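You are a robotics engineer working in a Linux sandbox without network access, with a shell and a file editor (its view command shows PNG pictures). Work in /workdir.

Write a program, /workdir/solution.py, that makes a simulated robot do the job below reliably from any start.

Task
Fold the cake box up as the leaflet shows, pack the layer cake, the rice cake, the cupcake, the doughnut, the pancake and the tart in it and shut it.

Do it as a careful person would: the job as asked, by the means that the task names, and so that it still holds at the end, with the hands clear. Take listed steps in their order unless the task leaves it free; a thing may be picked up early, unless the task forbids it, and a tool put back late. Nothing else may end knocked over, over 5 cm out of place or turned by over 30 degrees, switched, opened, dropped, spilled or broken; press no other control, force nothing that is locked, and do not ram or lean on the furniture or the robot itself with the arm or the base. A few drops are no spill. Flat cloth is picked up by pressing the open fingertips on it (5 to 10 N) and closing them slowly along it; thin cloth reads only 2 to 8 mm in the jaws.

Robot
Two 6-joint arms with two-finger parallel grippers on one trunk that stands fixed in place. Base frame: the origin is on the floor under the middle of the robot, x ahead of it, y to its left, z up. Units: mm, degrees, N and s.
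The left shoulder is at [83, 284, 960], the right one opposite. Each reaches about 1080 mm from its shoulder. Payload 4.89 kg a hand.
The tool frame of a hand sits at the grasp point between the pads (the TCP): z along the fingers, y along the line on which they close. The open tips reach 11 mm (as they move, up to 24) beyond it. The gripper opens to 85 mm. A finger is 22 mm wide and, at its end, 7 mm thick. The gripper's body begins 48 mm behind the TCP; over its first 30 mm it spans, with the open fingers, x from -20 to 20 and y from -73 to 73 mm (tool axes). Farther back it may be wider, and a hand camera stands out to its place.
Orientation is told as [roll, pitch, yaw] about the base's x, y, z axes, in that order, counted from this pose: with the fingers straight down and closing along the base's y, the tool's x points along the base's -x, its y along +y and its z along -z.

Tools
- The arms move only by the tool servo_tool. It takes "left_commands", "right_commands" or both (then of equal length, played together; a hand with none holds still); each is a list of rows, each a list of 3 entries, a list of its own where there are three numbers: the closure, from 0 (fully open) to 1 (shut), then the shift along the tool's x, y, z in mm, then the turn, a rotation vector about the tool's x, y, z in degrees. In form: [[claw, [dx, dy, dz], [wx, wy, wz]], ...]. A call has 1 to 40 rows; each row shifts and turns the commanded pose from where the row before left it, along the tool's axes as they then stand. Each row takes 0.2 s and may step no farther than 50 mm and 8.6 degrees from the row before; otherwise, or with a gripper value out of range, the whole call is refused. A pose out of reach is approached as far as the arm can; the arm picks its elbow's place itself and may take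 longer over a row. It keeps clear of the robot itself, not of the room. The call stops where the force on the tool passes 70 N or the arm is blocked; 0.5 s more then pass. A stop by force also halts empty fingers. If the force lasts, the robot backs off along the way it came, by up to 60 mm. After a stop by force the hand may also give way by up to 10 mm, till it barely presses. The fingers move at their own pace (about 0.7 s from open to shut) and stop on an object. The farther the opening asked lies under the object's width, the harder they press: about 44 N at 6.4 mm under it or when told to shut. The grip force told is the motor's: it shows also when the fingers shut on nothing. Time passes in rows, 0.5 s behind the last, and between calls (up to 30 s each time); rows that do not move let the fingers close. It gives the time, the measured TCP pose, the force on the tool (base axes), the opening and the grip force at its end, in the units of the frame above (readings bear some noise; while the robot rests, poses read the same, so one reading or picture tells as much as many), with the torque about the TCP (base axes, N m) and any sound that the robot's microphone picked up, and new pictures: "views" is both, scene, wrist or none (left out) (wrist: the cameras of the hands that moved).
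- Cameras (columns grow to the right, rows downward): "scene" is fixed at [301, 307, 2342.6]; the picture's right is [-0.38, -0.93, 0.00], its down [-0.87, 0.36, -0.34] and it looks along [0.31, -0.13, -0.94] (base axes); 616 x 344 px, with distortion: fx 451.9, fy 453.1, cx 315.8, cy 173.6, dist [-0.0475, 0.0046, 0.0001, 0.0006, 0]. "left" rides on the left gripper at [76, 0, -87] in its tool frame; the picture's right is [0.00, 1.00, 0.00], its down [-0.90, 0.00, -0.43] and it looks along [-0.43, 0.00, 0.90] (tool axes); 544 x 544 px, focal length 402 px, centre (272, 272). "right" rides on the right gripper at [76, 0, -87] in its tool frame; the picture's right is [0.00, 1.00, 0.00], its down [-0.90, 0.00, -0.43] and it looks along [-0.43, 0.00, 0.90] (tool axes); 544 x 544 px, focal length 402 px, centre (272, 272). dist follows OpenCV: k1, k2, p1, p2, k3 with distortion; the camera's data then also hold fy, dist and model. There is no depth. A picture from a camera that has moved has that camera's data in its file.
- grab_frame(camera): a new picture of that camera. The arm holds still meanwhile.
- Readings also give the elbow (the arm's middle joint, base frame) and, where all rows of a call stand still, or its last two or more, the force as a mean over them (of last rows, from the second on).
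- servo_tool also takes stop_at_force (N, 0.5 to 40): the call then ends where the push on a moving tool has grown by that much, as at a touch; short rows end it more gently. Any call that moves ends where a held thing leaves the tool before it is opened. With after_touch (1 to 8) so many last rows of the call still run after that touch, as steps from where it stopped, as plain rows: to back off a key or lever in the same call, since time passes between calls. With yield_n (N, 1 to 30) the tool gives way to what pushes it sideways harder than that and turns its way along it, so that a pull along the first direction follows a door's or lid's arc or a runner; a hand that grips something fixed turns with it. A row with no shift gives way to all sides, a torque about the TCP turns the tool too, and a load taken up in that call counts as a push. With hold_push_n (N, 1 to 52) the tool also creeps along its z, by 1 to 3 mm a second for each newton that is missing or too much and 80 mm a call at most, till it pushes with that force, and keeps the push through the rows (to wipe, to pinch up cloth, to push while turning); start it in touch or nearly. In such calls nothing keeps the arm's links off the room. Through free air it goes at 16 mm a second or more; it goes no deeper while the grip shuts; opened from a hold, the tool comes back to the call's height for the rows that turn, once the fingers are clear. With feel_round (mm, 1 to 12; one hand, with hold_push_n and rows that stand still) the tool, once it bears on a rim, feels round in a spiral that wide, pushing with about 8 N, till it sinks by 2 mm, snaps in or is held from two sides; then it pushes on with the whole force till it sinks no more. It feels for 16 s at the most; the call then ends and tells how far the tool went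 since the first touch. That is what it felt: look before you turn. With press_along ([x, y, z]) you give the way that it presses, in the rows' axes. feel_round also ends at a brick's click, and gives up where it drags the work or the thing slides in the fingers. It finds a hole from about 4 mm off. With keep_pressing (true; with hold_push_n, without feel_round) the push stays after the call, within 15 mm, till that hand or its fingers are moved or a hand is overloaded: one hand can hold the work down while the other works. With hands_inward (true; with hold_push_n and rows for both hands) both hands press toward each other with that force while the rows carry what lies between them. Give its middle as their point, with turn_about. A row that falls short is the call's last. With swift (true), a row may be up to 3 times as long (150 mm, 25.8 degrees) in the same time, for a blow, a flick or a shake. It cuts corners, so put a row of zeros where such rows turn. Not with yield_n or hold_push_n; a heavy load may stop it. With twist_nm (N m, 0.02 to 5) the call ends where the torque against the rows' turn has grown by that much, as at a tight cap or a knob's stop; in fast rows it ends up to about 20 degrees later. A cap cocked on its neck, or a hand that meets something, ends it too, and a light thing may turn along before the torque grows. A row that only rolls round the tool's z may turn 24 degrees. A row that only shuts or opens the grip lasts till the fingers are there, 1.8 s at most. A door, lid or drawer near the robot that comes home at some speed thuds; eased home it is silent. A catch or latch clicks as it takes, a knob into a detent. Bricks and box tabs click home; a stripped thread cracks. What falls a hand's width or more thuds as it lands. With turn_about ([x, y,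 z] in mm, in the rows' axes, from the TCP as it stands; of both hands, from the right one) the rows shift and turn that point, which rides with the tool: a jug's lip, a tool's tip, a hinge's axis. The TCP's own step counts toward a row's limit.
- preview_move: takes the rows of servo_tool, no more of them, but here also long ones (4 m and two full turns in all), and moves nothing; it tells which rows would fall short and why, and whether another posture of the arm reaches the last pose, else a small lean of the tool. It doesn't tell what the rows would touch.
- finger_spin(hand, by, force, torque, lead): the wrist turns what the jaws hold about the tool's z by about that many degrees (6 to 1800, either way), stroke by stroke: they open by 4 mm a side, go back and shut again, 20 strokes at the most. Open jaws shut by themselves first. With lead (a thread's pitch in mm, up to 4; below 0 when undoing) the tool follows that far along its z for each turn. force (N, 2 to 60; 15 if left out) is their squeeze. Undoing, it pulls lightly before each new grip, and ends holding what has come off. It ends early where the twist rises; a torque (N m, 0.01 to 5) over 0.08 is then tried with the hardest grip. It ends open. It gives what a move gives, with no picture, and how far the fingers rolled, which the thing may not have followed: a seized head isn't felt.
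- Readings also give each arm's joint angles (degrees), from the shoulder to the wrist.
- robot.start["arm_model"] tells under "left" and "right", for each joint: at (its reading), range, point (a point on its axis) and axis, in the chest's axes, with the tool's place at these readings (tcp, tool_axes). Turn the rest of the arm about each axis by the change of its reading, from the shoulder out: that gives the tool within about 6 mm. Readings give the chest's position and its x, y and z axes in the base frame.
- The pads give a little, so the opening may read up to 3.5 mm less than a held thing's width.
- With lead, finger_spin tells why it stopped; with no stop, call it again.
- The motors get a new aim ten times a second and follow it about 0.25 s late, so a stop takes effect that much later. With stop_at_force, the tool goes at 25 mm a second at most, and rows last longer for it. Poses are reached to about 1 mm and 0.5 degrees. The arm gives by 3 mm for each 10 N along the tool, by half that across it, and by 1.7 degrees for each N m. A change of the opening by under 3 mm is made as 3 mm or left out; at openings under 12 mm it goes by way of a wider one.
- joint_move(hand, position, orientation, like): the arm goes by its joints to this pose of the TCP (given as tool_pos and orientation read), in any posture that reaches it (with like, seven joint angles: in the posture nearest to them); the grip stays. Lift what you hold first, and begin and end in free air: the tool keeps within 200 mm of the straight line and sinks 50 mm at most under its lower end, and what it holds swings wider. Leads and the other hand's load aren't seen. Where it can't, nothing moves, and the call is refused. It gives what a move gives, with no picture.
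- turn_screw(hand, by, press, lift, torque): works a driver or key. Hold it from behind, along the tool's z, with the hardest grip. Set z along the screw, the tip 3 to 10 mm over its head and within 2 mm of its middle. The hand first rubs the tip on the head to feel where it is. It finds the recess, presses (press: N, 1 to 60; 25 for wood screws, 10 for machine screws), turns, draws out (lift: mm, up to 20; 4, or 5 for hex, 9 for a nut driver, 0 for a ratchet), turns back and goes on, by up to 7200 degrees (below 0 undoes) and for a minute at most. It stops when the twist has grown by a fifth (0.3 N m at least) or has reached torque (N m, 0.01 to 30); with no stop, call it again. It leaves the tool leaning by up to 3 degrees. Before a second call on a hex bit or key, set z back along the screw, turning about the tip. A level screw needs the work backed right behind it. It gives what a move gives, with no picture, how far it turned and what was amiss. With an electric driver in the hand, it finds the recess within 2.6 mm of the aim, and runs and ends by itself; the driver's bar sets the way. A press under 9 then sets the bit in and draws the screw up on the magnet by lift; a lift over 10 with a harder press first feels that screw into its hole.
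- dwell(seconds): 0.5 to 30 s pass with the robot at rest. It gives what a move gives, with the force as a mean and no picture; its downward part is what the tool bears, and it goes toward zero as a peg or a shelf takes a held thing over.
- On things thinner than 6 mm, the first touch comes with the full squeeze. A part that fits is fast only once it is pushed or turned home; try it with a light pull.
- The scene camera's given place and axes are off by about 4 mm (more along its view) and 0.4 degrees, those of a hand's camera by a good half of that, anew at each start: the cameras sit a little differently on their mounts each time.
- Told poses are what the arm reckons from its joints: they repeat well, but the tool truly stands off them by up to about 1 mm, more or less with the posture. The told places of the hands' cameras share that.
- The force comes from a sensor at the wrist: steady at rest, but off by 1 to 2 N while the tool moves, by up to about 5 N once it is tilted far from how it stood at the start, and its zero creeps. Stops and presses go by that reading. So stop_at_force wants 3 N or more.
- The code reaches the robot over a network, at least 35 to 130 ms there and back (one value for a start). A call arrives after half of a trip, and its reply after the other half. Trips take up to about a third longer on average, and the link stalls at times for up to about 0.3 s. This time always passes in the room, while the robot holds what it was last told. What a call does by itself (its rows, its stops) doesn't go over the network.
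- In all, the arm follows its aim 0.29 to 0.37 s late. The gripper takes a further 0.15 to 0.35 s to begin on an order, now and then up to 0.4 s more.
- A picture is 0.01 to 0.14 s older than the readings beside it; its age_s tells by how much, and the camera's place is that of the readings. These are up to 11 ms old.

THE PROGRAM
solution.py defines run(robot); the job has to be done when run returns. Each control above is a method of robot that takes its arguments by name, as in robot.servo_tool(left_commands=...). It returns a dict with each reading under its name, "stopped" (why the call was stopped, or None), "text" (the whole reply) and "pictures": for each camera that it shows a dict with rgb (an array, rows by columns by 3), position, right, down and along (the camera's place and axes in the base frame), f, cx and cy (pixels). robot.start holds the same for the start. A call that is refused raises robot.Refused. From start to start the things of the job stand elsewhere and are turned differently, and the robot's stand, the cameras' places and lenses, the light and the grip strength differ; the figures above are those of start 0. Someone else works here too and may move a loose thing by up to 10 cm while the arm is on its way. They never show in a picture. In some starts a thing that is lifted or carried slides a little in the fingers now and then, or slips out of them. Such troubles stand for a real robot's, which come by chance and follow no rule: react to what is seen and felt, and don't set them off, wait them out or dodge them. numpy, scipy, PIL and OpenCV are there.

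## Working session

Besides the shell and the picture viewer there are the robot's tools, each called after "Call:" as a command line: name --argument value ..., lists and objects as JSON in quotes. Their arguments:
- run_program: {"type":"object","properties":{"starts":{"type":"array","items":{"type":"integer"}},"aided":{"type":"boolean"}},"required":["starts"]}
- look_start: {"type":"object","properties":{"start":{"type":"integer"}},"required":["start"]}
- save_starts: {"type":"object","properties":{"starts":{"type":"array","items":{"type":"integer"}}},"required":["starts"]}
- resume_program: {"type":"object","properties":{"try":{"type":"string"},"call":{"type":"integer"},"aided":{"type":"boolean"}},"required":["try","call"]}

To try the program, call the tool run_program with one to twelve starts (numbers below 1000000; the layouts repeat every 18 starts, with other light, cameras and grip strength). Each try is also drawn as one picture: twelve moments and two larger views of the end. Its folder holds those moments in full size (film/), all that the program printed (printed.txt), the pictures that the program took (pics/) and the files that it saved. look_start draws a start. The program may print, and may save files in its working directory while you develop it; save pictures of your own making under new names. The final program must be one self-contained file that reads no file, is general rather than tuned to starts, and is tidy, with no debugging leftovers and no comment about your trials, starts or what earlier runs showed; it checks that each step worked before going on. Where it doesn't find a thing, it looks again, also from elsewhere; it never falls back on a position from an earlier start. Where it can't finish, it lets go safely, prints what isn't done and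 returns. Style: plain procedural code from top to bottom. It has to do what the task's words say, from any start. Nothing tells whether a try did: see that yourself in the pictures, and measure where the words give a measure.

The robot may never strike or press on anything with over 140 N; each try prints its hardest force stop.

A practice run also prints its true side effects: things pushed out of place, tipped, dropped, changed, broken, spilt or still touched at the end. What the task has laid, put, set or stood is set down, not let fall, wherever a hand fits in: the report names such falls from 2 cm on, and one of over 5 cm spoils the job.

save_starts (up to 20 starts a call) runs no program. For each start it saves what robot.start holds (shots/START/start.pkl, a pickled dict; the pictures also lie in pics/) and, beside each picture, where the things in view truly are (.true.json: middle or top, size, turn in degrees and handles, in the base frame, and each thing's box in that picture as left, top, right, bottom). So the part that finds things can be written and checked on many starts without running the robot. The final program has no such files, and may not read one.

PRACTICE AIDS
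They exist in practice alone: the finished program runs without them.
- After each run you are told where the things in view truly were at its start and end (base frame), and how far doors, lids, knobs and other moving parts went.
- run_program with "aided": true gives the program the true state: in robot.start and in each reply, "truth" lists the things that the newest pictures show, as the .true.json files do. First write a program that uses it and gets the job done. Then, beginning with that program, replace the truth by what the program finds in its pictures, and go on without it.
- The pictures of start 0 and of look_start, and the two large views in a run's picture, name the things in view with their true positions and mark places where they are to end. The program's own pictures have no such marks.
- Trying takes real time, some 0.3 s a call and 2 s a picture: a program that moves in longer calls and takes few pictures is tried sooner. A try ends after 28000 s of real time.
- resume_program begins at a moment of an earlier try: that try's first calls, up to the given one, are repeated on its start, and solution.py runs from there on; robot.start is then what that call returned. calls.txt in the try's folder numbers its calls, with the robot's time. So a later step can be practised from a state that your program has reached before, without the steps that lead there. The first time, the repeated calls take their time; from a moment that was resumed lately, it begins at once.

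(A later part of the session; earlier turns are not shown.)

```bash
cd /workdir && cat dev/p1_head.py dev/p2_vision.py
```

```text
"""Folds the cake box, packs the six cakes and shuts the lid.

All work is done in a frame that is mirrored in y where needed, so that the lid lies toward +y.
Hand 'F' works at the box's front end and hand 'L' at its lid end.  The box frame has its origin
on the table under the middle of the base, with y toward the lid.  Units are mm, degrees and N.
"""
import re

import cv2
import numpy as np
from scipy.ndimage import distance_transform_edt, map_coordinates
from scipy.optimize import least_squares
from scipy.spatial.transform import Rotation

X, Y, Z = np.eye(3)
DOWN = np.diag([-1.0, 1.0, -1.0])
END = {'F': -1, 'L': 1}
OPEN = 85.0
CARRY = 85.0   # height of the fingertips while they carry a cake
SQUASH = 2.7   # how much they squeeze it; from 4 mm on it would keep a dent
CAMERA = np.array([76.0, 0, -87])

# The right half of the flat blank's outline, from the front end to the lid end.
OUTLINE = [(0, -183), (36, -183), (37, -186), (69, -186), (70, -183), (92.4, -183), (95, -139), (133.5, -139),
           (143.5, -120), (143.5, -80), (144.8, -78), (144.8, 78), (143, 80), (143, 115), (133, 134.4), (96, 134.4),
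           (111, 146), (123, 163), (132, 183), (132, 261.5), (92, 277), (87.6, 283), (75.8, 323), (0, 323)]

# Length, width and height of each cake, and how high above its foot the fingertips grip it.
CAKES = {'layer cake': (44, 34, 31, 12), 'rice cake': (44, 34, 31, 12), 'cupcake': (42, 42, 35, 12),
         'doughnut': (46.5, 46.5, 20, 6), 'pancake': (52, 30, 23, 6), 'tart': (44, 44, 22, 9)}
# The patch of its own colour that a cake shows from above: length, width, height and the width of its hole.
PATCHES = {'layer cake': (44, 34, 30, 0), 'rice cake': (44, 34, 30, 0), 'cupcake': (38, 38, 24, 0),
           'doughnut': (46, 46, 15, 14), 'pancake': (52, 29, 15, 0), 'tart': (44, 44, 15, 28)}
# Colours against the table's, in shade and in glare, on a log scale: red over green, blue over green, brightness.
COLOURS = {'table': [(0.03, -0.03, -0.3), (-0.04, 0.05, 0.15)], 'card': [(-0.2, 0.25, -0.2), (-0.31, 0.38, 0.8)],
           'leaf': [(-0.68, -0.42, -0.3), (-0.52, -0.1, 0.12)], 'layer cake': [(0.82, 0.63, -0.75), (0.53, 0.58, -0.15)],
           'rice cake': [(-0.83, -0.52, 0), (-0.54, 0.02, 0.58)], 'cupcake': [(0.06, 0.92, -0.3), (0, 0.76, 0.22)],
           'doughnut': [(0.12, -0.2, -0.15), (0.03, -0.16, 0.28)], 'pancake': [(-0.64, -0.5, 0.15), (-0.54, -0.32, 0.6)],
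           'tart': [(-0.03, -0.56, 0.1), (-0.15, -0.47, 0.48)]}

state = {'robot': None, 'side': 1, 'table': 740.0, 'edge': None, 'box': None, 'pinned': None, 'carrying': None,
         'packed': [], 'heard': ''}
pose, aim, force, gap, asked, squeeze, table_colour = {}, {}, {}, {}, {}, {}, {}
mount = {'left': np.zeros(6), 'right': np.zeros(6)}


class Stuck(Exception):
    """A step did not work, and trying again did not help."""


# ---------------------------------------------------------------- geometry

def sin(a):
    return np.sin(np.radians(a))


def cos(a):
    return np.cos(np.radians(a))


def turn(axis, angle):
    return Rotation.from_rotvec(np.asarray(axis, float) * angle, degrees=True).as_matrix()


def placed(points, box):
    """Points of the box frame in the work frame."""
    return np.asarray(points, float) @ turn(Z, box[2]).T + [box[0], box[1], state['table']]


def in_box(point):
    return turn(Z, -state['box'][2]) @ (point - placed((0, 0, 0), state['box']))


def tip_length(opening):
    return np.interp(opening, [0, 10, 21, 32, 42.5, 53, 64.4, 75, 85.3],
                     [23.7, 24.1, 24.1, 23.5, 22.4, 20.5, 17.9, 14.8, 11.0])


def at(tip, axes, opening, box=None):
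    """The waypoint that puts the middle of the fingertips at a point of the box frame."""
    box = state['box'] if box is None else box
    return placed(tip - axes[:, 2] * tip_length(opening), box), turn(Z, box[2]) @ axes, opening


def here(hand, shift=(0, 0, 0), opening=None):
    return aim[hand][0] + shift, aim[hand][1], asked[hand] if opening is None else opening


def leaning(hand, lean, spin=0, ahead=0):
    """Tool axes with the wrist leaning toward the hand's own end, and back toward the robot."""
    return turn(Y, -ahead) @ turn(X, -END[hand] * lean) @ turn(Z, -END[hand] * spin) @ DOWN


def lowest(axes):
    """From the middle of the shut fingertips to their lowest point."""
    return -np.sign(axes[2, 0].round(3)) * 11 * axes[:, 0] - np.sign(axes[2, 1].round(3)) * 7 * axes[:, 1]


def tip_of(hand):
    point, axes = pose[hand]
    return in_box(point + axes[:, 2] * tip_length(asked[hand]))


def force_on(hand):
    return turn(Z, -state['box'][2]) @ force[hand]


def in_reach(hand, waypoint):
    point, axes, _ = waypoint
    return np.linalg.norm(point - 242 * axes[:, 2] - [60, END[hand] * 420, 960]) < 905


# ---------------------------------------------------------------- moving

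def arm(hand):
    return 'right' if (hand == 'F') == (state['side'] > 0) else 'left'


def note(reply):
    mirror = np.array([1.0, state['side'], 1.0])
    for hand in 'FL':
        name = arm(hand)
        if name + '_tool_pos' in reply:
            axes = Rotation.from_euler('xyz', reply[name + '_orientation'], degrees=True).as_matrix() @ DOWN
            pose[hand] = (mirror * reply[name + '_tool_pos'], mirror[:, None] * axes * mirror)
            force[hand] = mirror * reply[name + '_wrist_force']
            gap[hand] = reply[name + '_opening']
            squeeze[hand] = reply[name + '_gripper_force']
    if state['pinned']:
        hand, offset = state['pinned']
        state['box'] = np.append(pose[hand][0][:2] + offset, state['box'][2])
    state['heard'] += ' '.join(line for line in reply['text'].split('\n') if line.startswith('heard'))
    return reply


def take_stock(reply):
    note(reply)
    for hand in 'FL':
        aim[hand], asked[hand] = pose[hand], min(gap[hand], OPEN)


def wait(seconds):
    note(state['robot'].dwell(seconds=seconds))


def rows_of(start, waypoints, step):
    """Servo rows through the waypoints, each with the number of the waypoint it leads to."""
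    (p0, a0), side, rows = start, state['side'], []
    for number, (p1, a1, opening) in enumerate(waypoints):
        w = Rotation.from_matrix(a0.T @ a1).as_rotvec(degrees=True)
        n = int(max(1, np.ceil(np.linalg.norm(p1 - p0) / step), np.ceil(np.linalg.norm(w) / 8)))
        for i in range(n):
            shift = (a0 @ turn(w, i / n)).T @ (p1 - p0) / n
            closure = float(np.clip(1 - opening / 85.3, 0, 1))
            rows.append(([closure, (shift * [1, side, 1]).tolist(), (w / n * [side, 1, side]).tolist()], number))
        p0, a0 = p1, a1
    return rows


def move(ways, step=40, **options):
    """Leads each hand through its waypoints.  True if they got to the end without a stop."""
    rows = {hand: rows_of(aim[hand], way, step) for hand, way in ways.items()}
    count = max(map(len, rows.values()))
    for hand, way in ways.items():
        rows[hand] += [([rows[hand][-1][0][0], [0, 0, 0], [0, 0, 0]], len(way) - 1)] * (count - len(rows[hand]))
        asked[hand] = way[-1][2]
    for first in range(0, count, 40):
        commands = {arm(hand) + '_commands': [row for row, _ in rows[hand][first:first + 40]] for hand in ways}
        reply = note(state['robot'].servo_tool(**commands, views='none', **options))
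        if reply['stopped'] or 'out of reach' in reply['text']:
            for hand in ways:
                aim[hand] = pose[hand]
            if 'left the tool' not in (reply['stopped'] or ''):
                return False
            row = first + int(re.search(r'stopped in row (\d+)', reply['text']).group(1)) - 1
            return move({hand: way[rows[hand][row][1]:] for hand, way in ways.items()}, step, **options)
    for hand, way in ways.items():
        aim[hand] = way[-1][:2]
        if 'hold_push_n' in options:
            aim[hand] = (pose[hand][0] - force[hand] / 2.7, aim[hand][1])
        elif np.linalg.norm(force[hand]) < 2 and np.linalg.norm(aim[hand][0] - pose[hand][0]) > 1.5:
            aim[hand] = pose[hand]
    return True


def go(hand, *waypoints, step=40):
    """A move that has to get through."""
    if not move({hand: waypoints}, step):
        raise Stuck('the %s hand was held up on its way' % arm(hand))


def touch(hand, waypoint, step=3, push=4):
    """Creeps toward the waypoint.  True if the hand met something."""
    return not move({hand: [waypoint]}, step, stop_at_force=push)


# ---------------------------------------------------------------- seeing

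def look(hand):
    """A picture of the hand's camera, with the camera's place and axes in the work frame."""
    name = arm(hand)
    return as_view(note(state['robot'].grab_frame(camera=name))['pictures'][name], name, gap[hand])


def as_view(picture, name, opening):
    mirror = np.array([1.0, state['side'], 1.0])
    rows, columns = np.indices(picture['rgb'].shape[:2])
    fingers = (rows > picture['cy'] + 44) & (np.abs(columns - picture['cx']) > 1.5 * opening - 15)
    return {'arm': name, 'rgb': cv2.GaussianBlur(picture['rgb'].astype(np.float32), (0, 0), 0.7),
            'clear': (~fingers).astype(np.float32), 'position': mirror * picture['position'], 'f': picture['f'],
            'axes': mirror[:, None] * np.column_stack([picture[k] for k in ('right', 'down', 'along')]),
            'centre': np.array([picture['cx'], picture['cy']]) - 0.5}


def camera_of(view, error=None):
    """The camera's place and axes, corrected for how it sits on its mount."""
    error = mount[view['arm']] if error is None else error
    return view['position'] + view['axes'] @ error[:3], view['axes'] @ turn(error[3:], 1)


def pixels_of(view, points):
    position, axes = camera_of(view)
    local = (points - position) @ axes
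    return view['centre'] + view['f'] * local[..., :2] / np.maximum(local[..., 2:], 1)


def points_of(view, pixels, height, error=None):
    """Where the rays through the pixels come down to the height."""
    position, axes = camera_of(view, error)
    rays = np.concatenate([(pixels - view['centre']) / view['f'], np.ones_like(pixels[..., :1])], -1) @ axes.T
    return position + rays * ((height - position[2]) / rays[..., 2])[..., None]


def colours_at(view, points):
    """The colours at a grid of points, and which of the points are in sight."""
    pixels = pixels_of(view, points).astype(np.float32)
    return cv2.remap(view['rgb'], pixels, None, cv2.INTER_LINEAR), cv2.remap(view['clear'], pixels, None, cv2.INTER_LINEAR) > 0.99


def grid(xs, ys, height):
    x, y = np.meshgrid(xs, ys, indexing='ij')
    return np.stack([x, y, np.full_like(x, height)], -1)


def whole(half):
    return half + [(-x, y) for x, y in half[::-1]]


def edges_along(corners, height=3.0):
    """Points and outward normals along a line of corners that runs anticlockwise round the card."""
    points, normals = [], []
    for a, b in zip(np.array(corners[:-1], float), np.array(corners[1:], float)):
        length = np.linalg.norm(b - a)
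        for distance in np.arange(5, length - 4.9, 4):
            points.append([*(a + (b - a) * distance / length), height])
            normals.append([(b - a)[1] / length, (a - b)[0] / length, 0])
    return np.array(points), np.array(normals)


def find_edges(view, edges, box, width):
    """Searches across the expected edges for the step from white card to what lies beside it."""
    points, normals = edges
    offsets = np.arange(-width - 2, width + 2.1, 0.5)
    lines = placed(points[:, None] + offsets[:, None] * normals[:, None], box)
    colours, clear = colours_at(view, lines)
    blue = colours[..., 2]
    drop = (blue[:, :-6] - blue[:, 6:]) / (blue[:, :-6] + 20)
    slope = np.maximum(blue[:, :-1] - blue[:, 1:], 0) ** 2 + 1e-6
    near = np.abs(np.arange(slope.shape[1]) - (drop.argmax(1)[:, None] + 2.5)) <= 4
    found = (slope * near * (offsets[:-1] + 0.25)).sum(1) / (slope * near).sum(1)
    good = clear.all(1) & (drop.max(1) > 0.2)
    return good, pixels_of(view, placed(points + found[:, None] * normals, box))[good], clear.all(1)


def fit_box(views, edges, box, widths=(10, 5, 3), calibrate=False):
    """Fits the box's place, and the cameras' mounts if asked, to the edges.  Also gives the share that fits."""
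    points, normals = edges
    arms = sorted({view['arm'] for view in views}) if calibrate else []
    values = np.concatenate([box, *[mount[name] for name in arms]])
    stiffness = np.concatenate([[0.05] * 3, *[[0.5] * 3 + [4] * 3 for _ in arms]])
    usual = np.concatenate([box, np.zeros(6 * len(arms))])

    def misses(values):
        errors, parts = dict(zip(arms, values[3:].reshape(-1, 6))), []
        for view, (good, pixels, _) in zip(views, found):
            expected = placed(points[good], values[:3])
            seen = points_of(view, pixels, expected[:, 2], errors.get(view['arm']))
            parts.append(((seen - expected) * (normals[good] @ turn(Z, values[2]).T)).sum(1))
        return np.concatenate(parts)

    for width in widths:
        found = [find_edges(view, edges, values[:3], width) for view in views]
        for scale in (width, width / 3, width / 6):
            weights = 1 / np.hypot(1, misses(values) / scale) ** 2
            values = least_squares(lambda v: np.append(weights * misses(v), stiffness * (v - usual)), values, x_scale='jac').x
        mount.update(zip(arms, values[3:].reshape(-1, 6)))
    return values[:3], (np.abs(misses(values)) < 1.2).sum() / max(sum(clear.sum() for _, _, clear in found), 40)


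def spot_box(views, stage, yaws):
    """The rough place of the box, by matching its shape from above against what is white on the table."""
    tray = [(0, -83), (98, -83), (98, 80)]
    lid = [corner for corner in OUTLINE if corner[1] > 140]
    half = {'flat': OUTLINE, 'walled': [(0, -183), (96, -183), (98, 80)] + lid, 'lid': tray + lid, 'locked': tray + lid,
            'tray': tray + [(94, 250), (0, 250)]}[stage]
    xs, ys = np.arange(400, 1200, 4.0), np.arange(-700, 700, 4.0)
    ground = grid(xs, ys, state['table'])
    white, seen = np.zeros(ground.shape[:2], np.float32), np.zeros(ground.shape[:2], np.float32)
    for view in views:
        colours, clear = colours_at(view, ground)
        red, blue = colours[..., 0], colours[..., 2]
        low, high = np.percentile(blue[clear & (red > np.median(red[clear]))], [10, 97])
        white += clear * np.clip(6 * ((blue - low) / (high - low) - 0.55), -1, 1)
        seen += clear
    white /= np.maximum(seen, 1)
    best = (-np.inf, None)
    for yaw in yaws:
        shape = np.zeros((181, 181), np.uint8)
        corners = np.array(whole(half)) @ turn(Z, yaw)[:2, :2].T / 4 + 90
        cv2.fillPoly(shape, [(corners[:, ::-1] * 16).round().astype(np.int32)], 1, shift=4)
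        inner = cv2.erode(shape, np.ones((9, 9)))
        template = 2.0 * shape - cv2.dilate(shape, np.ones((9, 9))) - 0.7 * inner
        score = cv2.filter2D(white, -1, template.astype(np.float32), borderType=cv2.BORDER_CONSTANT)
        i, j = np.unravel_index(score.argmax(), score.shape)
        if score[i, j] > best[0]:
            best = (score[i, j], np.array([xs[i], ys[j], yaw]))
    return best[1]


def edges_of(stage):
    """The edges of the box that stand out against the table at a stage of the folding."""
    flat = edges_along(whole(OUTLINE))
    if stage == 'flat':
        return flat
    rim = [edges_along([(97, -75), (97, 75)], 49.7), edges_along([(-95.3, 75), (-95.3, -75)], 49.7),
           edges_along([(-90, -83.5), (90, -83.5)], 51)]
    front, lid = ([part[keep] for part in flat] for keep in (flat[0][:, 1] < -141, flat[0][:, 1] > 150))
    parts = {'walled': [front, lid], 'lid': [lid], 'locked': [lid, rim[2]], 'tray': rim}[stage]
    return np.vstack([part[0] for part in parts]), np.vstack([part[1] for part in parts])


def viewpoint(spot, height, spin=0, box=None):
    """The waypoint from which the camera has a spot of the box frame in the middle of its clear field."""
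    box = state['box'] if box is None else box
    axes = turn(Z, spin) @ DOWN
    return placed(spot + height * (Z + 0.235 * axes[:, 0]) - axes @ CAMERA, box), turn(Z, box[2]) @ axes, OPEN


def look_over_box(stage, height=390, spin=0):
    ends = {'F': -50 if stage == 'tray' else -90, 'L': 210}
    if not move({hand: [viewpoint(ends[hand] * Y, height, spin)] * 2 for hand in 'FL'}):
        raise Stuck('the hands could not get over the box')
    return [look(hand) for hand in 'FL']


def locate(stage):
    """Measures where the box is, searching the whole table if it is not where it was."""
    edges = edges_of(stage)
    for height in (390, 450, 350, 500):
        views = look_over_box(stage, height)
        box, share = fit_box(views, edges, state['box'])
        if share < 0.5:
            box, share = fit_box(views, edges, spot_box(views, stage, range(-45, 46, 3)), (20, 10, 5, 3))
        if share >= 0.5:
            shift, state['box'] = np.abs(box - state['box']).max(), box
            if shift < 30:
                return dict(zip('FL', views))
    raise Stuck('the box was not found')


def learn_table_colour(views):
    """Notes for each camera how the table looks beside the blank; all other colours are told against it."""
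    points, normals = edges_of('flat')
    beside = placed(points + 18 * normals, state['box'])
    beside = beside[None, beside[:, 0] > np.median(beside[:, 0])]
    for name in mount:
        samples = [colours_at(view, beside) for view in views if view['arm'] == name]
        table_colour[name] = np.median(np.vstack([colours[clear] for colours, clear in samples]), 0)


def likeness(view, points, kind):
    """1 where the colour is nearest to that kind's, 0 where it is not or out of sight."""
    colours, clear = colours_at(view, points)
    logs = np.log((colours + 4) / (table_colour[view['arm']] + 4))
    tone, off = np.stack([logs[..., 0] - logs[..., 1], logs[..., 2] - logs[..., 1], 0.4 * logs[..., 1]], -1), {}
    for name, ends in COLOURS.items():
        dull, shiny = np.array(ends) * [1, 1, 0.4]
        share = np.clip((tone - dull) @ (shiny - dull) / np.sum((shiny - dull) ** 2), 0, 1)
        off[name] = np.linalg.norm(tone - dull - share[..., None] * (shiny - dull), axis=-1)
    own = off.pop(kind)
    return clear * np.clip((np.minimum(np.min(list(off.values()), 0), 0.3) - own) / 0.05, 0, 1).astype(np.float32)


def spot_cake(views, name, xs, ys, foot=10):
    """The x, y and yaw at which a patch of the cake's colour and shape lies within the grid, or None."""
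    length, width, height, hole = PATCHES[name]
    ground, pitch = grid(xs, ys, state['table'] + foot + height), xs[1] - xs[0]
    u, v = grid(*[np.arange(-40, 40.1, pitch)] * 2, 0).transpose(2, 0, 1)[:2]
    best = (0.55, None)
    for view in views:
        like = likeness(view, ground, name)
        for place in state['packed']:
            like[np.linalg.norm(ground[..., :2] - placed(place, state['box'])[:2], axis=-1) < 22] = 0
        for yaw in range(0, 180 if length > width else 1, 3 if pitch < 2 else 10):
            along, across = u * cos(yaw) + v * sin(yaw), v * cos(yaw) - u * sin(yaw)
            outside = np.maximum(np.abs(along) - length / 2, np.abs(across) - width / 2) if length > width else np.hypot(u, v) - width / 2
            inner = np.clip(0.5 - outside / pitch, 0, 1) * (np.hypot(u, v) >= hole / 2)
            ring = np.clip(0.5 + outside / pitch, 0, 1) * (outside < 10)
            template = inner / inner.sum() - ring / ring.sum()
            score = cv2.filter2D(like, -1, template.astype(np.float32), borderType=cv2.BORDER_CONSTANT)
            i, j = np.unravel_index(score.argmax(), score.shape)
            if score[i, j] > best[0]:
                best = (score[i, j], np.array([xs[i], ys[j], yaw]))
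    state['score'] = best[0]
    return best[1]
```

```bash
cd /workdir && cat dev/p3_fold.py
```

```text
# ---------------------------------------------------------------- finding the blank and bringing it to the table's edge

def survey(y, x=640, pitch=6):
    """Pictures of the table from high up, with the hands that far to either side."""
    move({hand: [(np.array([x, END[hand] * y, 1140.0]), turn(Y, -pitch) @ DOWN, OPEN)] * 2 for hand in 'FL'})
    return [look(hand) for hand in 'FL']


def find_blank():
    for y, x in ((160, 640), (260, 700), (160, 560)):
        views = survey(y, x)
        box, share = fit_box(views, edges_of('flat'), spot_box(views, 'flat', range(-180, 180, 3)), (12, 6), True)
        if share > 0.6:
            state['side'] = 1 if cos(box[2]) > 0 else -1
            state['box'] = np.array([box[0], state['side'] * box[1], (state['side'] * box[2] + 90) % 180 - 90])
            take_stock(state['robot'].dwell(seconds=0.5))
            return
    raise Stuck('the flat box was not found')


def calibrate():
    """Finds how the hand cameras sit on their mounts, from pictures of the blank with the hands turned."""
    for attempt in range(3):
        for name in mount:
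            mount[name] = np.zeros(6)
        views = []
        for spin, height in ((-80, 330), (80, 330), (0, 390)):
            views += look_over_box('flat', height, spin)
        state['box'], share = fit_box(views, edges_of('flat'), state['box'], calibrate=True)
        if share > 0.75:
            return learn_table_colour(views)
        locate('flat')
    raise Stuck('the pictures of the flat box do not agree')


def feel_table_edge():
    y = placed([(x, y, 0) for x, y in whole(OUTLINE)], state['box'])[:, 1].min() - 35
    spot = lambda x, z: at(np.array([x, y, z]), DOWN, 0, box=(0, 0, 0))
    for x in (555, 480):
        go('F', spot(x, 110), spot(x, 15))
        if not touch('F', spot(x, -12), step=5) and touch('F', spot(state['box'][0], -12), step=5):
            state['edge'] = pose['F'][0][0] + 11
            return go('F', here('F', -25 * X), here('F', 130 * Z - 25 * X))
        go('F', here('F', 110 * Z))
    raise Stuck("the table's edge was not found")


def map_boards():
    """A function that tells how far points on the table are from the leaf boards."""
    xs, ys = np.arange(450, 1150, 4.0), np.arange(-750, 750, 4.0)
    leaf = sum(likeness(view, grid(xs, ys, state['table'] + 10), 'leaf') > 0 for view in survey(380, 660))
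    leaf = cv2.morphologyEx((leaf > 0).astype(np.uint8), cv2.MORPH_OPEN, np.ones((3, 3)))
    leaf[xs < state['edge']] = 0
    distance = 4 * distance_transform_edt(leaf == 0) - 6
    return lambda points: map_coordinates(distance, [(points[:, 0] - xs[0]) / 4, (points[:, 1] - ys[0]) / 4], order=1, mode='nearest')


def plan_slide(room):
    """The blank's way to a place where its near side overhangs the table, clear of the boards."""
    start, rim = state['box'], edges_of('flat')[0][::3]
    working = np.vstack([rim, [(0, 360, 0)]])
    goals = [np.array([state['edge'] + 42, y, 0]) for y in range(-220, 140, 5)]
    goal = max(goals, key=lambda box: min(room(placed(working, box)).min(), 35) - 0.1 * abs(box[1] + 50))
    share = np.linspace(0, 1, int(max(np.linalg.norm(goal[:2] - start[:2]) / 10, abs(goal[2] - start[2]) / 2, 2)) + 1)[:, None]
    bends = [np.array([0, y, yaw]) for y in range(-40, 41, 10) for yaw in (-8, -4, 0, 4, 8)]
    way = lambda bend: start + (goal - start) * share + bend * sin(180 * share)
    return way(max(bends, key=lambda bend: sum(min(room(placed(rim, box)).min(), 12) for box in way(bend)) - 0.05 * np.abs(bend).sum()))


def slide_blank(room):
    """Pushes the blank along with a fingertip in a notch of its outline at either end."""
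    for attempt in range(5):
        locate('flat')
        way = plan_slide(room)
        if (np.abs(way[-1] - way[0]) < [7, 20, 2.5]).all():
            return
        notch, off, axes = {}, {}, {}
        for hand, corner in (('F', np.array([95.0, -152, 0])), ('L', np.array([84.0, 294, 0]))):
            flank = np.array([-1 if (placed(corner, way[-1]) - placed(corner, way[0]))[0] > 8 else 1, 1, 1])
            notch[hand], off[hand] = corner * flank, np.array([14, 4 * END[hand], 0]) * flank
            axes[hand] = leaning(hand, 12 * (hand == 'F'), 0, 25 * flank[0] if flank[0] > 0 else -12)
        spot = lambda hand, z, clear=1, box=None: at(notch[hand] + clear * off[hand] + z * Z - lowest(axes[hand]), axes[hand], 0, box)
        move({hand: [spot(hand, 110), spot(hand, 10)] for hand in 'FL'})
        level = {}
        for hand in 'FL':
            felt = touch(hand, spot(hand, -6))
            level[hand] = (tip_of(hand) + lowest(axes[hand]))[2] - 1 if felt else 0.3
        move({hand: [spot(hand, level[hand])] + [spot(hand, level[hand], 0, box) for box in [way[0], *way, way[-1]]] for hand in 'FL'}, step=15)
        state['box'] = way[-1]
        move({hand: [spot(hand, 3), spot(hand, 110)] for hand in 'FL'})
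    raise Stuck("the flat box would not come to the table's edge")


# ---------------------------------------------------------------- holding and creasing

def other(hand):
    return 'L' if hand == 'F' else 'F'


def let_go(hand):
    state['pinned'] = None
    go(hand, here(hand, -110 * aim[hand][1][:, 2]))


def hold(hand, y, stage):
    """Locates the box and pins it to the table at a point of its middle line."""
    axes = leaning(hand, 30, 90)
    for attempt in range(3):
        seen = fit_box([locate(stage)[other(hand)]], edges_of(stage), state['box'], (3,))[1]
        go(hand, at(np.array([0, y, 5]) - 130 * axes[:, 2], axes, 30), at(np.array([0, y, 5]) - 60 * axes[:, 2], axes, 30))
        if touch(hand, at(np.array([0, y, 0]), axes, 30), step=5) and tip_of(hand)[2] < 16:
            down = (aim[hand][1].T @ -Z * [1, state['side'], 1]).tolist()
            move({hand: [here(hand)] * 6}, hold_push_n=40, keep_pressing=True, press_along=down)
            box, share = fit_box([look(other(hand))], edges_of(stage), state['box'], (5, 3))
            stayed = share > 0.3 and np.abs(box - state['box']).max() < 4
            if force[hand][2] > 25 and (stayed or seen < 0.6):
                state['pinned'] = (hand, (box if stayed and share > 0.7 else state['box'])[:2] - pose[hand][0][:2])
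                return
        let_go(hand)
    raise Stuck('the box could not be held down')


def bore(load, hand):
    """How much of an earlier force reading has gone, now that the hand is clear."""
    wait(0.8)
    return np.linalg.norm(load - force_on(hand))


def pry_up(hand, hinge, out, length, axes):
    """Lifts a flat panel by the grip of a finger's flank on its edge.  Gives where the hinge and the table were felt."""
    face, miss = 11, 0
    for attempt in range(4):
        outside = hinge + out * (length + face + 7 + miss)
        go(hand, at(outside + 70 * Z, axes, 0), at(outside + 10 * Z, axes, 0))
        touch(hand, at(outside - 8 * Z, axes, 0))
        low, free = tip_of(hand)[2], force_on(hand)
        if not touch(hand, at(outside - 16 * out + low * Z, axes, 0), step=1.5):
            go(hand, at(outside + 70 * Z, axes, 0))
            continue
        miss = (tip_of(hand) - hinge) @ out - face - length
        arc = lambda a, press=9 + attempt: at(hinge + out * (miss + length * cos(a) + 1.5 * sin(a) + face - press) + Z * (low - 2 + length * sin(a)), axes, 0)
        go(hand, *[arc(0, press) for press in (0, 2, 4, 6, 8)], *[arc(a) for a in (0, 0, 0, 2, 4, 7, 10, 14, 20, 26, 32, 36, 36, 36)])
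        push = (force_on(hand) - free) @ out
        go(hand, arc(36, 0), at(hinge + out * (length + face + 7 + miss) + 22 * Z, axes, 0))
        if push > 4:
            return hinge + out * miss, low
    raise Stuck('a panel would not come up from the table')


def crease(hand, hinge, out, length, angle, axes, seconds):
    """Folds a flat panel past the angle at which it is to stay, since the card springs back."""
    hinge, out = np.array([*hinge, 0.0]), np.array([*out, 0.0])
    face, heel = 11, -lowest(axes)[2]
    felt, low = pry_up(hand, hinge, out, length, axes)

    def arc(a):
        flank = felt + out * (1.5 * sin(a) + face - np.interp(a, [25, 60], [5.5, 2.5]))
        if a <= 90:
            return at(flank + out * length * cos(a) + Z * (max(low, heel) + length * (sin(a) - sin(11))), axes, 0)
        return at(flank + out * (length - 10) * cos(a) + Z * (heel + 0.5 + (length - 10) * sin(a) - 1.5 * cos(a)), axes, 0)

    go(hand, at(felt + out * (length + face + 5) + Z * max(low, heel), axes, 0), *[arc(a) for a in (11, 11, 11, *range(14, angle, 6), angle)])
    wait(seconds)
    load = force_on(hand)
    go(hand, *[arc(a) for a in np.linspace(angle, angle / 2, 6)], at(felt + out * (0.4 * length + face) + 70 * Z, axes, 0))
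    if bore(load, hand) < 1.2:
        raise Stuck('a panel slipped from the finger')


def fold_ear(hand, flank, first, seconds):
    """Sweeps the ear at the hand's own end of a side wall into the box, lifting it over the slots in the base."""
    end = END[hand]

    def spot(a, z=None, off=0):
        along, normal = np.array([-flank * sin(a), end * cos(a), 0]), np.array([flank * cos(a), end * sin(a), 0])
        flesh = max(np.abs(normal) @ [11, 7, 0], np.abs(normal) @ [8, 13, 0])
        radius, height = np.interp(a, [45, 110], [44, 35]), np.interp(a, [45, 110], [8, 22])
        point = np.array([flank * 96.5, end * 78.2, z or height]) + radius * along + (1.5 + flesh + off) * normal
        return at(point, leaning(hand, np.interp(a, [0, 60], [12, 0])), 0)

    for attempt in range(3):
        off = 10 if first else 42
        go(hand, spot(first, 85, off), spot(first, 14, off), *[spot(a) for a in range(first, 71, 10)])
        if move({hand: [spot(a) for a in (*range(80, 162, 10), 162)]}, stop_at_force=6):
            wait(seconds)
            load = force_on(hand)
            go(hand, *[spot(a, 22) for a in np.linspace(162, 65, 6)], spot(65, 85))
            if bore(load, hand) > 0.3:
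                return
        else:
            wall = lambda x, z: at(np.array([flank * x, end * 45, z]), DOWN, 0)
            go(hand, spot(60, 22), spot(60, 85), wall(75, 85), wall(75, 36), wall(92, 36), wall(92, 36), wall(75, 36), wall(75, 85), step=20)
        first = 20
    raise Stuck('an ear would not fold')


def fold_sides_and_ears():
    hold('L', 25, 'flat')
    for flank in (-1, 1):
        lean = next((a for a in (0, 8, 15) if in_reach('F', at(np.array([flank * 165, -15, 0]), leaning('F', a), 0))), 20)
        crease('F', (flank * 96.5, -15), (flank, 0), 48.2, 152, leaning('F', lean), 10)
    for flank in (1, -1):
        fold_ear('F', flank, 0, 1.5)
    let_go('L')
    hold('F', -20, 'walled')
    for flank in (1, -1):
        fold_ear('L', flank, 0, 1.5)
    let_go('F')


# ---------------------------------------------------------------- the double front wall

def finger(hand, point, lean, across, opening=0):
    """The waypoint that has a point of the fingertips, that far along the jaws' line, at the given point."""
    axes = leaning(hand, lean)
    return at(point - axes[:, 1] * across, axes, opening)


def reach_under(hand, y):
    """Slips the fingertips, just outside the table's edge, under the end of the card that lies at y.  Gives their x."""
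    end = END[hand]
    outside = min(state['edge'] - placed((0, y, 0), state['box'])[0] - 21, -60)
    for x in (outside, outside - 7):
        spot = lambda beyond, z: finger(hand, np.array([x, y + end * beyond, z]), 45, -7 * end)
        go(hand, spot(45, 130), spot(45, 22))
        if not touch(hand, spot(45, -7), step=5, push=5):
            go(hand, spot(-4, -7), spot(-17, 0), step=6)
            return x * X
    raise Stuck('there is no room to reach under the card')


def front_point(wall, roll, distance):
    """A point on the inner wall's outer face, with the front wall raised and the rest rolled over by these angles."""
    way = lambda a: np.array([0, -cos(a), sin(a)])
    return (np.array([0, -81.5, 1.5]) + 48 * way(wall) + 7 * way(wall + min(roll / 2, 60))
            + distance * way(wall + roll) + 1.5 * way(wall + roll - 90))


def square_sides():
    for flank in (1, -1):
        spot = lambda x, z: at(np.array([flank * x, -45, z]), DOWN, 0)
        go('F', spot(135, 85), spot(135, 36))
        go('F', *[spot(106, 36)] * 3, step=8)
        go('F', spot(125, 36), spot(125, 85))


def raise_front():
    """Stands the front wall up from its overhanging corner and creases the roll."""
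    for attempt in range(3):
        corner = reach_under('F', -183)
        go('F', *[finger('F', front_point(a, 10, 33) + corner * np.interp(a, [15, 50], [1, 0]), np.interp(a, [30, 90], [45, 30]), 7) for a in range(2, 91, 4)])
        go('F', *[finger('F', front_point(91, a, 32), np.interp(a, [10, 90], [30, 0]), np.interp(a, [85, 100], [7, -7])) for a in range(15, 126, 10)], step=4)
        wait(3)
        load = force_on('F')
        go('F', *[finger('F', front_point(wall, roll, 38), 0, 7) for wall, roll in ((90, 100), (90, 80), (80, 65), (65, 55), (45, 45))], step=8)
        if bore(load, 'F') > 1.5:
            return
    raise Stuck('the front wall would not come up')


def pinch_front():
    """Straddles the front wall and rolls the inner wall down against it.  True if the two lie together."""
    line = -35 * X

    def pinch(roll):
        # The finger goes low on the inner wall and then rises, which draws the tabs over the base.
        point, lean = front_point(90, roll, np.interp(roll, [125, 155, 180], [32, 43, 36])) + line, (180 - roll) / 2
        opening = (point[1] + 83.5) / cos(lean)
        return finger('F', point, lean, opening / 2, opening - np.interp(roll, [155, 180], [0, 4]))

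    go('F', *[finger('F', front_point(42, 42, 38) + line, 45, 28, 56)] * 3)
    go('F', *[finger('F', front_point(wall, roll, 34) + line, 45, 28, 56) for wall, roll in ((50, 50), (65, 60), (80, 70), (90, 80), (90, 90))], step=6)
    go('F', *[pinch(roll) for roll in (*range(97, 150, 7), *range(150, 181, 3))], step=3)
    wait(0.8)
    height = tip_of('F')[2]
    for lift in (3, 6, 9, 12):
        if gap['F'] > 13:
            go('F', *[at(line + [0, gap['F'] / 2 - 84, height + lift], DOWN, 6.5)] * 4)
    return gap['F'] <= 13


def press_tabs_home():
    """While one hand guides the double wall low down, the other presses its top till the tabs click into their slots."""
    axes = leaning('L', 25)
    top = lambda z, back=0: at(np.array([75, -75, z]) - back * axes[:, 2], axes, 0)
    guide = lambda opening: at(np.array([-35, -78, 8]), DOWN, opening)
    go('F', *[here('F', opening=14)] * 3, guide(14), *[guide(9.5)] * 5, step=5)
    state['pinned'] = None
    go('L', here('L', (0, 0, 25)), here('L', (0, 20, 60)), at(np.array([55, -10, 65]), leaning('L', 35, 90), 30), top(65, 60), top(64))
    for opening in (9.5, 6.5, 10.5, 6.5):
        go('F', *[guide(opening)] * 6)
        go('L', *[top(32)] * 4, step=3)
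        go('L', top(50), step=6)
        if 'click' in state['heard']:
            break
    go('F', *[guide(16)] * 4)
    go('L', top(38), top(38), top(64), step=6)
    go('L', top(65, 110))


def lock_front():
    for attempt in range(3):
        hold('L', 25, 'lid' if attempt else 'walled')
        square_sides()
        if attempt == 0:
            raise_front()
        state['heard'] = ''
        if pinch_front():
            press_tabs_home()
        else:
            let_go('L')
        go('F', *[here('F', opening=40)] * 4, here('F', 100 * Z, 40))
        if 'click' in state['heard']:
            return
    raise Stuck('the front wall did not lock')


# ---------------------------------------------------------------- the lid

def crease_wings_and_flap():
    """The flap gets only half a crease: it has to spring against the front wall to keep the lid shut."""
    hold('F', 180, 'locked')
    for flank in (-1, 1):
        crease('L', (flank * 92.2, 228), (flank, 0), 40, 170, DOWN, 5)
    crease('L', (0, 282.6), (0, 1), 40.4, 90, leaning('L', 0, 90), 0.5)
    let_go('F')


def behind_lid(angle, distance):
    """A point on the outer face of the back wall and the lid, raised in one line by the angle."""
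    return np.array([0, 81.5 + distance * cos(angle) + 1.5 * sin(angle), 1.5 + distance * sin(angle) - 1.5 * cos(angle)])


def raise_lid():
    hold('F', -20, 'tray')
    for flank in (1, -1):
        fold_ear('L', flank, 70, 5)
    for attempt in range(3):
        corner = reach_under('L', 282.6)
        back = lambda angle, distance=176: finger('L', behind_lid(angle, distance) + corner * 0.9, 45, -7)
        go('L', *[back(a) for a in range(5, 96, 5)], step=10)
        wait(5)
        load = force_on('L')
        go('L', *[back(a) for a in range(90, 21, -4)], back(22, 270))
        go('L', here('L', 130 * Z))
        if bore(load, 'L') > 0.3:
            return let_go('F')
    raise Stuck('the lid would not come up')


def push_onto_table():
    """Two fingertips on the near wall push the tray in from the table's edge."""
    for attempt in range(3):
        locate('tray')
        way = state['edge'] + 106 - state['box'][0]
        if way < 8:
            return
        spot = lambda x, z, box=None: at(np.array([x, 8, z]), DOWN, OPEN, box)
        goal = np.array([state['box'][0] + way, state['box'][1], 0])
        go('F', spot(-125, 100), spot(-125, 22))
        go('F', spot(-109, 22), spot(-109, 22, goal), step=8)
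        state['box'] = goal
        go('F', spot(-125, 22), spot(-125, 100))
    raise Stuck('the tray would not come onto the table')
```

```bash
cd /workdir && cat dev/p4_pack.py dev/p5_run.py dev/debug.py dev/res.py
```

```text
# ---------------------------------------------------------------- packing

def find_cake(name, views):
    """Where the cake is.  If the views do not show it, they are replaced by views from other places."""
    for station in ((380, 660), (520, 720), (240, 720), (450, 560), (140, 620), None):
        spot = spot_cake(views, name, np.arange(state['edge'], 1120, 2), np.arange(-750, 750, 2.0))
        if spot is not None:
            return spot
        if station:
            views[:] = survey(*station)
    raise Stuck('the %s was not found' % name)


def plan_rows(spots):
    """Each cake's hand and its x in that hand's row: the widest in the middle, the farthest at the far side."""
    names, plan = sorted(spots, key=lambda name: spots[name][1]), {}
    for hand, row in (('F', names[:3]), ('L', names[3:])):
        middle = max(row, key=lambda name: CAKES[name][1])
        near, far = sorted(set(row) - {middle}, key=lambda name: spots[name][0])
        plan[near], plan[far] = (hand, CAKES[near][0] / 2 - 75), (hand, 75 - CAKES[far][0] / 2)
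        plan[middle] = (hand, (CAKES[near][0] - CAKES[far][0]) / 2)
    return plan


def plan_grasp(hand, name, spot, x):
    """The most upright grasp in reach: its frame on the table, its axes, the width in the jaws and the place in the box."""
    length, width = CAKES[name][:2]
    if length == width:
        ways = [(np.degrees(np.arctan2(spot[1] - END[hand] * 420, spot[0] - 60)), width)]
    else:
        ways = [(spot[2], width), (spot[2] + 90, length)][:2 if length < 48 else 1]
    for ahead in (0, 10, 20, 30, 40):
        for yaw, across in ways:
            frame, axes = np.array([spot[0], spot[1], (yaw + 90) % 180 - 90]), leaning(hand, 0, 0, ahead)
            place = np.array([x, across / 2 - 48 if hand == 'F' else (60 if abs(x) < 20 else 52) - across / 2, 0])
            if in_reach(hand, at(CARRY * Z, axes, 0, frame)) and in_reach(hand, at(place + CARRY * Z, axes, 0)):
                return frame, axes, across, place
    raise Stuck('the %s is out of reach' % name)


def travel(hand, waypoint):
    """Goes to the waypoint, high over the open lid if that lies in between."""
    start, end = (in_box(point)[1] for point in (aim[hand][0], waypoint[0]))
    over = [(placed((0, y, 255), state['box']), *waypoint[1:]) for y in (180, 310) if min(start, end) < y < max(start, end)]
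    go(hand, *(over if start < end else over[::-1]), waypoint, step=30)


def holding(hand, name):
    """A grip this light may hardly show in the grip force; then the picture tells."""
    if squeeze[hand] > 0.7:
        return True
    top = tip_length(gap[hand]) + CAKES[name][3] - CAKES[name][2]
    between = pose[hand][0] + grid(np.arange(-18, 0.0), np.arange(-12, 13.0), top) @ pose[hand][1].T
    state['held'] = likeness(look(hand), between, name).mean()
    return state['held'] > 0.2 or squeeze[hand] > 0.45


def pick(hand, name, spot, x):
    """Lifts the cake in a grip too light to dent it.  Gives the ways to put it in the box and back, or None."""
    for attempt in range(4):
        frame, axes, across, place = plan_grasp(hand, name, spot, x)
        travel(hand, at(CARRY * Z, axes, across + 16, frame))
        aimed, spot = spot, spot_cake([look(hand)], name, spot[0] + np.arange(-130, 131), spot[1] + np.arange(-130, 131))
        if spot is None:
            return None
        if np.linalg.norm(spot[:2] - aimed[:2]) < 5:
            break
    frame, axes, across, place = plan_grasp(hand, name, spot, x)
    above = lambda z, opening=across + 16: at(z * Z, axes, opening, frame)
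    go(hand, above(CARRY), above(55))
    touch(hand, above(-3), push=3)
    low = tip_of(hand)[2]
    foot = 3 if (np.abs(in_box([*spot[:2], 0])[:2]) < [96, 81]).all() else low + lowest(axes)[2]
    height = max(foot + CAKES[name][3], low + 2)
    if foot < 15 and height < foot + CAKES[name][2] - 8:
        go(hand, *[above(height, across + 2)] * 5)
        go(hand, *[above(height, across - SQUASH)] * 5)
    go(hand, above(CARRY, asked[hand]), step=12)
    if holding(hand, name):
        state['carrying'] = hand
        return [(place + (3 + height - foot) * Z, axes, state['box']), (height * Z, axes, frame)]


def set_down(hand, name, tip, axes, frame):
    """Carries the cake to a place and lets go once it stands.  False if something is in the way there."""
    over = lambda z, wider=0: at(np.array([*tip[:2], z]), axes, asked[hand] + wider, frame)
    travel(hand, over(CARRY))
    if holding(hand, name):
        if touch(hand, over(tip[2] + 14), step=4, push=3):
            go(hand, over(CARRY))
            return False
        touch(hand, over(tip[2] - 0.5), step=1.2, push=3)
        go(hand, *[here(hand, opening=asked[hand] + 8)] * 6)
        go(hand, over(55), over(CARRY, 10), over(CARRY, 10), step=12)
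    state['carrying'] = None
    return True


def pack_cake(name, spot, hand, x):
    for attempt in range(5):
        go(other(hand), viewpoint(-330 * END[hand] * Y, 390))
        ways = pick(hand, name, spot, x)
        if ways and not set_down(hand, name, *ways[0]) and not set_down(hand, name, *ways[1]):
            raise Stuck('there is no room to set the %s down' % name)
        views = [look(hand)]
        travel(hand, viewpoint(130 * END[hand] * Y, 390))
        views += locate('tray').values()
        place = placed(plan_grasp(hand, name, spot, x)[3], state['box'])
        spot = spot_cake(views, name, place[0] + np.arange(-50, 51), place[1] + np.arange(-50, 51), foot=3)
        spot = find_cake(name, views) if spot is None else spot
        if np.abs(spot[:2] - place[:2]).max() < 9:
            return state['packed'].append(in_box(place))
    raise Stuck('the %s would not go into the box' % name)


def pack_cakes():
    views = []
    spots = {name: find_cake(name, views) for name in CAKES}
    plan = plan_rows(spots)
    locate('tray')
    for name, spot in spots.items():
        pack_cake(name, spot, *plan[name])


# ---------------------------------------------------------------- shutting

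def on_lid(angle, distance, flap=0, down=0):
    """A point on the outer face of the lid, tipped forward on the upright back wall, or that far down its flap."""
    way = lambda a: np.array([0, cos(a), sin(a)])
    return (np.array([0, 81.5, 1.5]) + 48.2 * way(91) + distance * way(91 + angle)
            + down * way(91 + angle + flap) + 1.5 * way(1 + angle + flap))


def over_back_edge(angle, distance=48, z=32, spare=0):
    """The waypoint that has one finger on the lid and the other behind the back wall."""
    top, rear = on_lid(angle, distance), np.array([0, 83.0, z])
    lean = np.degrees(np.arctan2(top[2] - rear[2], rear[1] - top[1]))
    return at((top + rear) / 2 + spare * np.array([0, 0.75, 0.75]), leaning('L', lean), np.linalg.norm(rear - top) + spare)


def tip_lid_over():
    """One hand braces the front wall while the other brings the lid over, till its flap hangs before that wall."""
    brace = lambda y, z: at(np.array([0, y, z]), leaning('F', 45), 0)
    back = lambda angle, distance: finger('L', behind_lid(angle, distance), 45, -7)
    go('F', brace(-140, 110), brace(-120, 20), brace(-90, 20))
    go('L', back(45, 350), back(15, 290), back(18, 176))
    go('L', *[back(a, np.interp(a, [50, 85], [176, 110])) for a in range(25, 91, 5)])
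    go('L', *[finger('L', on_lid(a, 55), np.interp(a, [10, 70], [45, 20]), -7) for a in range(5, 61, 5)], step=5)
    go('L', over_back_edge(58, 50, 34, 4), over_back_edge(58, 50, 34), step=2)
    go('L', over_back_edge(62, 48, 34), over_back_edge(68), step=3)
    go('F', brace(-140, 20))


def tuck_flap():
    """Bends the flap in behind the front wall while the lid comes down, and presses the lid home."""
    def push(angle, flap, down, higher):
        point = on_lid(angle, 153, flap, down)
        return at(np.array([0, point[1] - 11, max(point[2] + higher, 58)]), leaning('F', 0, 90), 0)

    go('F', at(np.array([0, -150, 75]), leaning('F', 0, 90), 0))
    go('F', *[push(68, flap, 38, np.interp(flap, [75, 100], [-8, 2])) for flap in (48, 75, 90, 100, 106, 106)], step=3)
    for angle in (72, 76, 80):
        move({'L': [over_back_edge(angle + 2, 48, 30)], 'F': [push(angle, 100, 28, 0)]}, step=3)
    go('F', here('F', -15 * Y), step=5)
    press = lambda y, z: at(np.array([0, y, z]), leaning('F', 15, 90), 0)
    go('F', press(-100, 100), press(-58, 90))
    go('F', *[press(-58, 49)] * 4, step=3)
    let_go('L')
    go('F', *[press(-58, 49)] * 10, press(-58, 60), step=3)
    let_go('F')


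def lid_is_shut():
    """Measures the lid's height from the shift of its print between two pictures."""
    go('L', viewpoint(330 * Y, 390))
    views = []
    for y in (-100, 40):
        go('F', *[viewpoint(y * Y, 340)] * 2)
        views.append(look('F'))

    def match(z):
        points = placed(grid(np.arange(-70, 70.0), np.arange(-65, 0.0), z), state['box'])
        return np.corrcoef([colours_at(view, points)[0][..., 1].ravel() for view in views])[0, 1]

    height = max(range(10, 130), key=match)
    state['lid'] = (height, match(height))
    return 42 <= height <= 54 and match(height) > 0.7


def shut_lid():
    for attempt in range(3):
        locate('tray')
        tip_lid_over()
        tuck_flap()
        wait(5)
        if lid_is_shut():
            return
    raise Stuck('the lid would not stay shut')


# ---------------------------------------------------------------- the job

def withdraw():
    """Sets down what is carried, opens the fingers and backs both hands off."""
    state['pinned'] = None
    for hand in 'FL':
        if state['carrying'] == hand:
            touch(hand, here(hand, (state['table'] + 25 - aim[hand][0][2]) * Z), step=4)
        opening = min(gap[hand] + 12 * (gap[hand] > 3), OPEN)
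        move({hand: [here(hand, opening=opening)] * 5 + [here(hand, -100 * aim[hand][1][:, 2], opening)]}, step=15)


def bring_blank_to_edge():
    find_blank()
    calibrate()
    feel_table_edge()
    slide_blank(map_boards())


def run(robot):
    state['robot'] = robot
    take_stock(robot.start)
    steps = [('bringing the flat box to hand', bring_blank_to_edge), ('folding the sides and ears', fold_sides_and_ears),
             ('locking the front wall', lock_front), ('creasing the wings and flap', crease_wings_and_flap),
             ('raising the lid', raise_lid), ('pushing the box onto the table', push_onto_table),
             ('packing the cakes', pack_cakes), ('shutting the box', shut_lid)]
    for number, (_, step) in enumerate(steps):
        try:
            step()
        except (Stuck, robot.Refused) as trouble:
            print('Stopped: %s. Not done: %s.' % (trouble, ', '.join(name for name, _ in steps[number:])))
            return withdraw()
    print('The box is folded, packed and shut.')


# ======== development aids ========
import pickle, traceback
np.set_printoptions(precision=1, suppress=True, linewidth=200)
TR = {}
LOG = open('log.txt', 'w')
FULL = open('trace.txt', 'w')
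_note = note
def note(reply):
    for t in reply.get('truth') or []:
        TR[t['name'].replace('cake box ', '')] = t
    state['last'] = reply
    for l in reply['text'].split('\n'):
        if not l.startswith(('stopped in row', 'left_', 'right_', 'clock', 'chest', 'left joints', 'right joints', 'taken', 'stops so far')) or (l.startswith('stopped') and 'as was asked' not in l and 'left the tool' not in l):
            print('   !', l[:200], file=FULL)
    _note(reply)
    if state['box'] is not None and 'clock' in reply and asked:
        who = [f.name for f in traceback.extract_stack()[-7:-1] if f.name not in ('g', 'move', 'go', 'run', 'resumed')][-2:]
        print(state['calls'], reply['clock'], '/'.join(w[:10] for w in who), true_box(), *['%s%s%s g%.1f/%.1f' % (h, tip_of(h), force_on(h), gap[h], squeeze[h]) for h in 'FL'], angles(), file=LOG, flush=True)
    return reply

def true_box():
    b = TR.get('cake box')
    return np.array([b['centre'][0], b['centre'][1] * state['side'], (state['side'] * b['yaw'] + 90) % 180 - 90], float) if b else np.zeros(3)

def angles():
    sh = lambda n: ''.join(w[0] for w in n.split()[2:])
    return ' '.join('%s=%.0f' % (sh(t['name']), t['now']) for t in sorted(state['last'].get('truth') or [], key=lambda t: t['name']) if 'now' in t and abs(t['now']) > 1.5)

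QUIET = set()
def traced(name, text=None, grab=None):
    f = globals()[name]
    def g(*a, **k):
        r = f(*a, **k)
        if grab and TR:
            note(state['robot'].grab_frame(camera=grab))
        print('%s #%d' % (name[:9], state['calls']), text(r, *a, **k) if text else '', file=FULL, flush=True)
        return r
    globals()[name] = g

def staged(name):
    f = globals()[name]
    def g(*a, **k):
        r = f(*a, **k)
        print('STATE after', name, 'call', state['calls'], 't', state['last'].get('clock'), repr(dict(side=state['side'], edge=round(float(state['edge'] or 0), 1), box=np.round(state['box'], 1).tolist(), mount={k: np.round(v, 2).tolist() for k, v in mount.items()}, table={k: np.round(v).tolist() for k, v in table_colour.items()})), file=open('states.txt', 'a'))
        return r
    globals()[name] = g

VIEWS = []
_look = look
def look(hand):
    v = _look(hand)
    VIEWS.append(dict({k: x for k, x in v.items() if k not in ('rgb', 'clear')}, rgb=state['last']['pictures'][arm(hand)]['rgb'], gap=gap[hand], side=state['side'], truth=dict(TR), box=state['box'], mount=dict(mount), table=dict(table_colour), by=[f.name for f in traceback.extract_stack()[-7:-1] if f.name != 'g']))
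    return v

_fit = fit_box
def fit_box(*a, **k):
    r = _fit(*a, **k)
    state['share'] = r[1]
    state['fit'] = r[0]
    return r

class Counted:
    def __init__(self, robot): self.robot = robot; state['calls'] = 0
    def __getattr__(self, name):
        f = getattr(self.robot, name)
        if not callable(f) or name == 'Refused': return f
        def g(**k):
            state['calls'] += 1
            return f(**k)
        return g

traced('calibrate', lambda r: '%s %.2f L%s R%s' % (state['box'] - true_box(), state['share'], mount['left'], mount['right']))
traced('feel_table_edge', lambda r: '%.1f' % state['edge'])
traced('locate', lambda r, stage: '%s %s err%s %.2f %s' % (stage, state['box'], state['box'] - true_box(), state['share'], angles() if stage != 'tray' or not state.get('tray') else '', ) + str(state.update(tray=stage == 'tray') or ''))
traced('hold', lambda r, h, *a: '%s shift%s %.2f' % (h, state['fit'] - state['box'], state['share']))
traced('pry_up', lambda r, h, hinge, *a: 'miss%s low%.1f' % (r[0] - hinge, r[1]))
traced('bore', lambda r, *a: '%.1f %s' % (r, angles()))
traced('press_tabs_home', lambda r: angles())
traced('pinch_front', lambda r: '%.1f %s %s' % (gap['F'], force_on('F'), angles()))
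def cake_err(r, name):
    t = TR.get(name)
    if r is None or not t: return str(r)
    return '%s err%s yaw%.0f' % (r, r[:2] - np.array(t['centre'][:2]) * [1, state['side']], (r[2] - state['side'] * t['yaw'] + 90) % 180 - 90)
_spot = spot_cake
def spot_cake(views, name, xs, ys, **k):
    r = _spot(views, name, xs, ys, **k)
    if len(xs) <= 261 and xs[1] - xs[0] < 1.5: print('  seen', name[:5], cake_err(r, name), '%.2f' % state['score'], file=FULL)
    state['spot'] = r
    return r
traced('pick', lambda r, hand, name, *a: '%s %s %s gap%.1f sq%.1f' % (name, hand, r and (r[0][0], r[1][0][2].round(1)), gap[hand], squeeze[hand]))
traced('pack_cake', lambda r, name, *a: '%s true%s' % (name, name in TR and (in_box(np.array(TR[name]['centre']) * [1, state['side'], 1]) - [*state['packed'][-1][:2], 0], TR[name]['tilt'], TR[name]['yaw'])))
_holding = holding
def holding(hand, name):
    sq, squeeze[hand] = squeeze[hand], 0
    _holding(hand, name)
    print('  holding sq%.1f seen%.2f gap%.1f/%.1f' % (sq, state['held'], gap[hand], asked[hand]), file=FULL)
    return sq > 0.7 or state['held'] > 0.2 or squeeze[hand] > 0.45
traced('lid_is_shut', lambda r: '%s %s %s' % (r, state['lid'], angles()))
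traced('tip_lid_over', lambda r: angles())
traced('tuck_flap', lambda r: angles())
traced('withdraw', lambda r: angles())
for name in ('slide_blank', 'fold_sides_and_ears', 'lock_front', 'crease_wings_and_flap', 'raise_lid', 'push_onto_table', 'pack_cakes'):
    if name in globals(): staged(name)

def restore(robot, d, calls=0):
    state['calls'] = calls
    state.update(robot=robot, side=d['side'], edge=d['edge'], box=np.array(d['box']))
    mount.update({k: np.array(v) for k, v in d['mount'].items()})
    table_colour.update({k: np.array(v, np.float32) for k, v in d['table'].items()})
    take_stock(robot.dwell(seconds=0.5))

_run = run
def run(robot):
    try:
        (resumed if 'resumed' in globals() else _run)(Counted(robot))
    except Stuck as e:
        print('STUCK', e, [f.name for f in traceback.extract_tb(e.__traceback__) if f.name != 'g'][2:], angles(), tip_of('F'), tip_of('L'))
    finally:
        pickle.dump(VIEWS, open('views.pkl', 'wb'))

def resumed(robot):
    restore(robot, {'side': 1, 'edge': 600.2, 'box': [705.8, -57.1, 0.4], 'mount': {'left': [2.98, -0.33, 2.49, -0.31, 0.04, -0.23], 'right': [0.6, -1.09, 1.22, -0.03, 0.02, -0.18]}, 'table': {'left': [134.0, 91.0, 59.0], 'right': [126.0, 85.0, 52.0]}}, 200)
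    pack_cakes()
    shut_lid()
```

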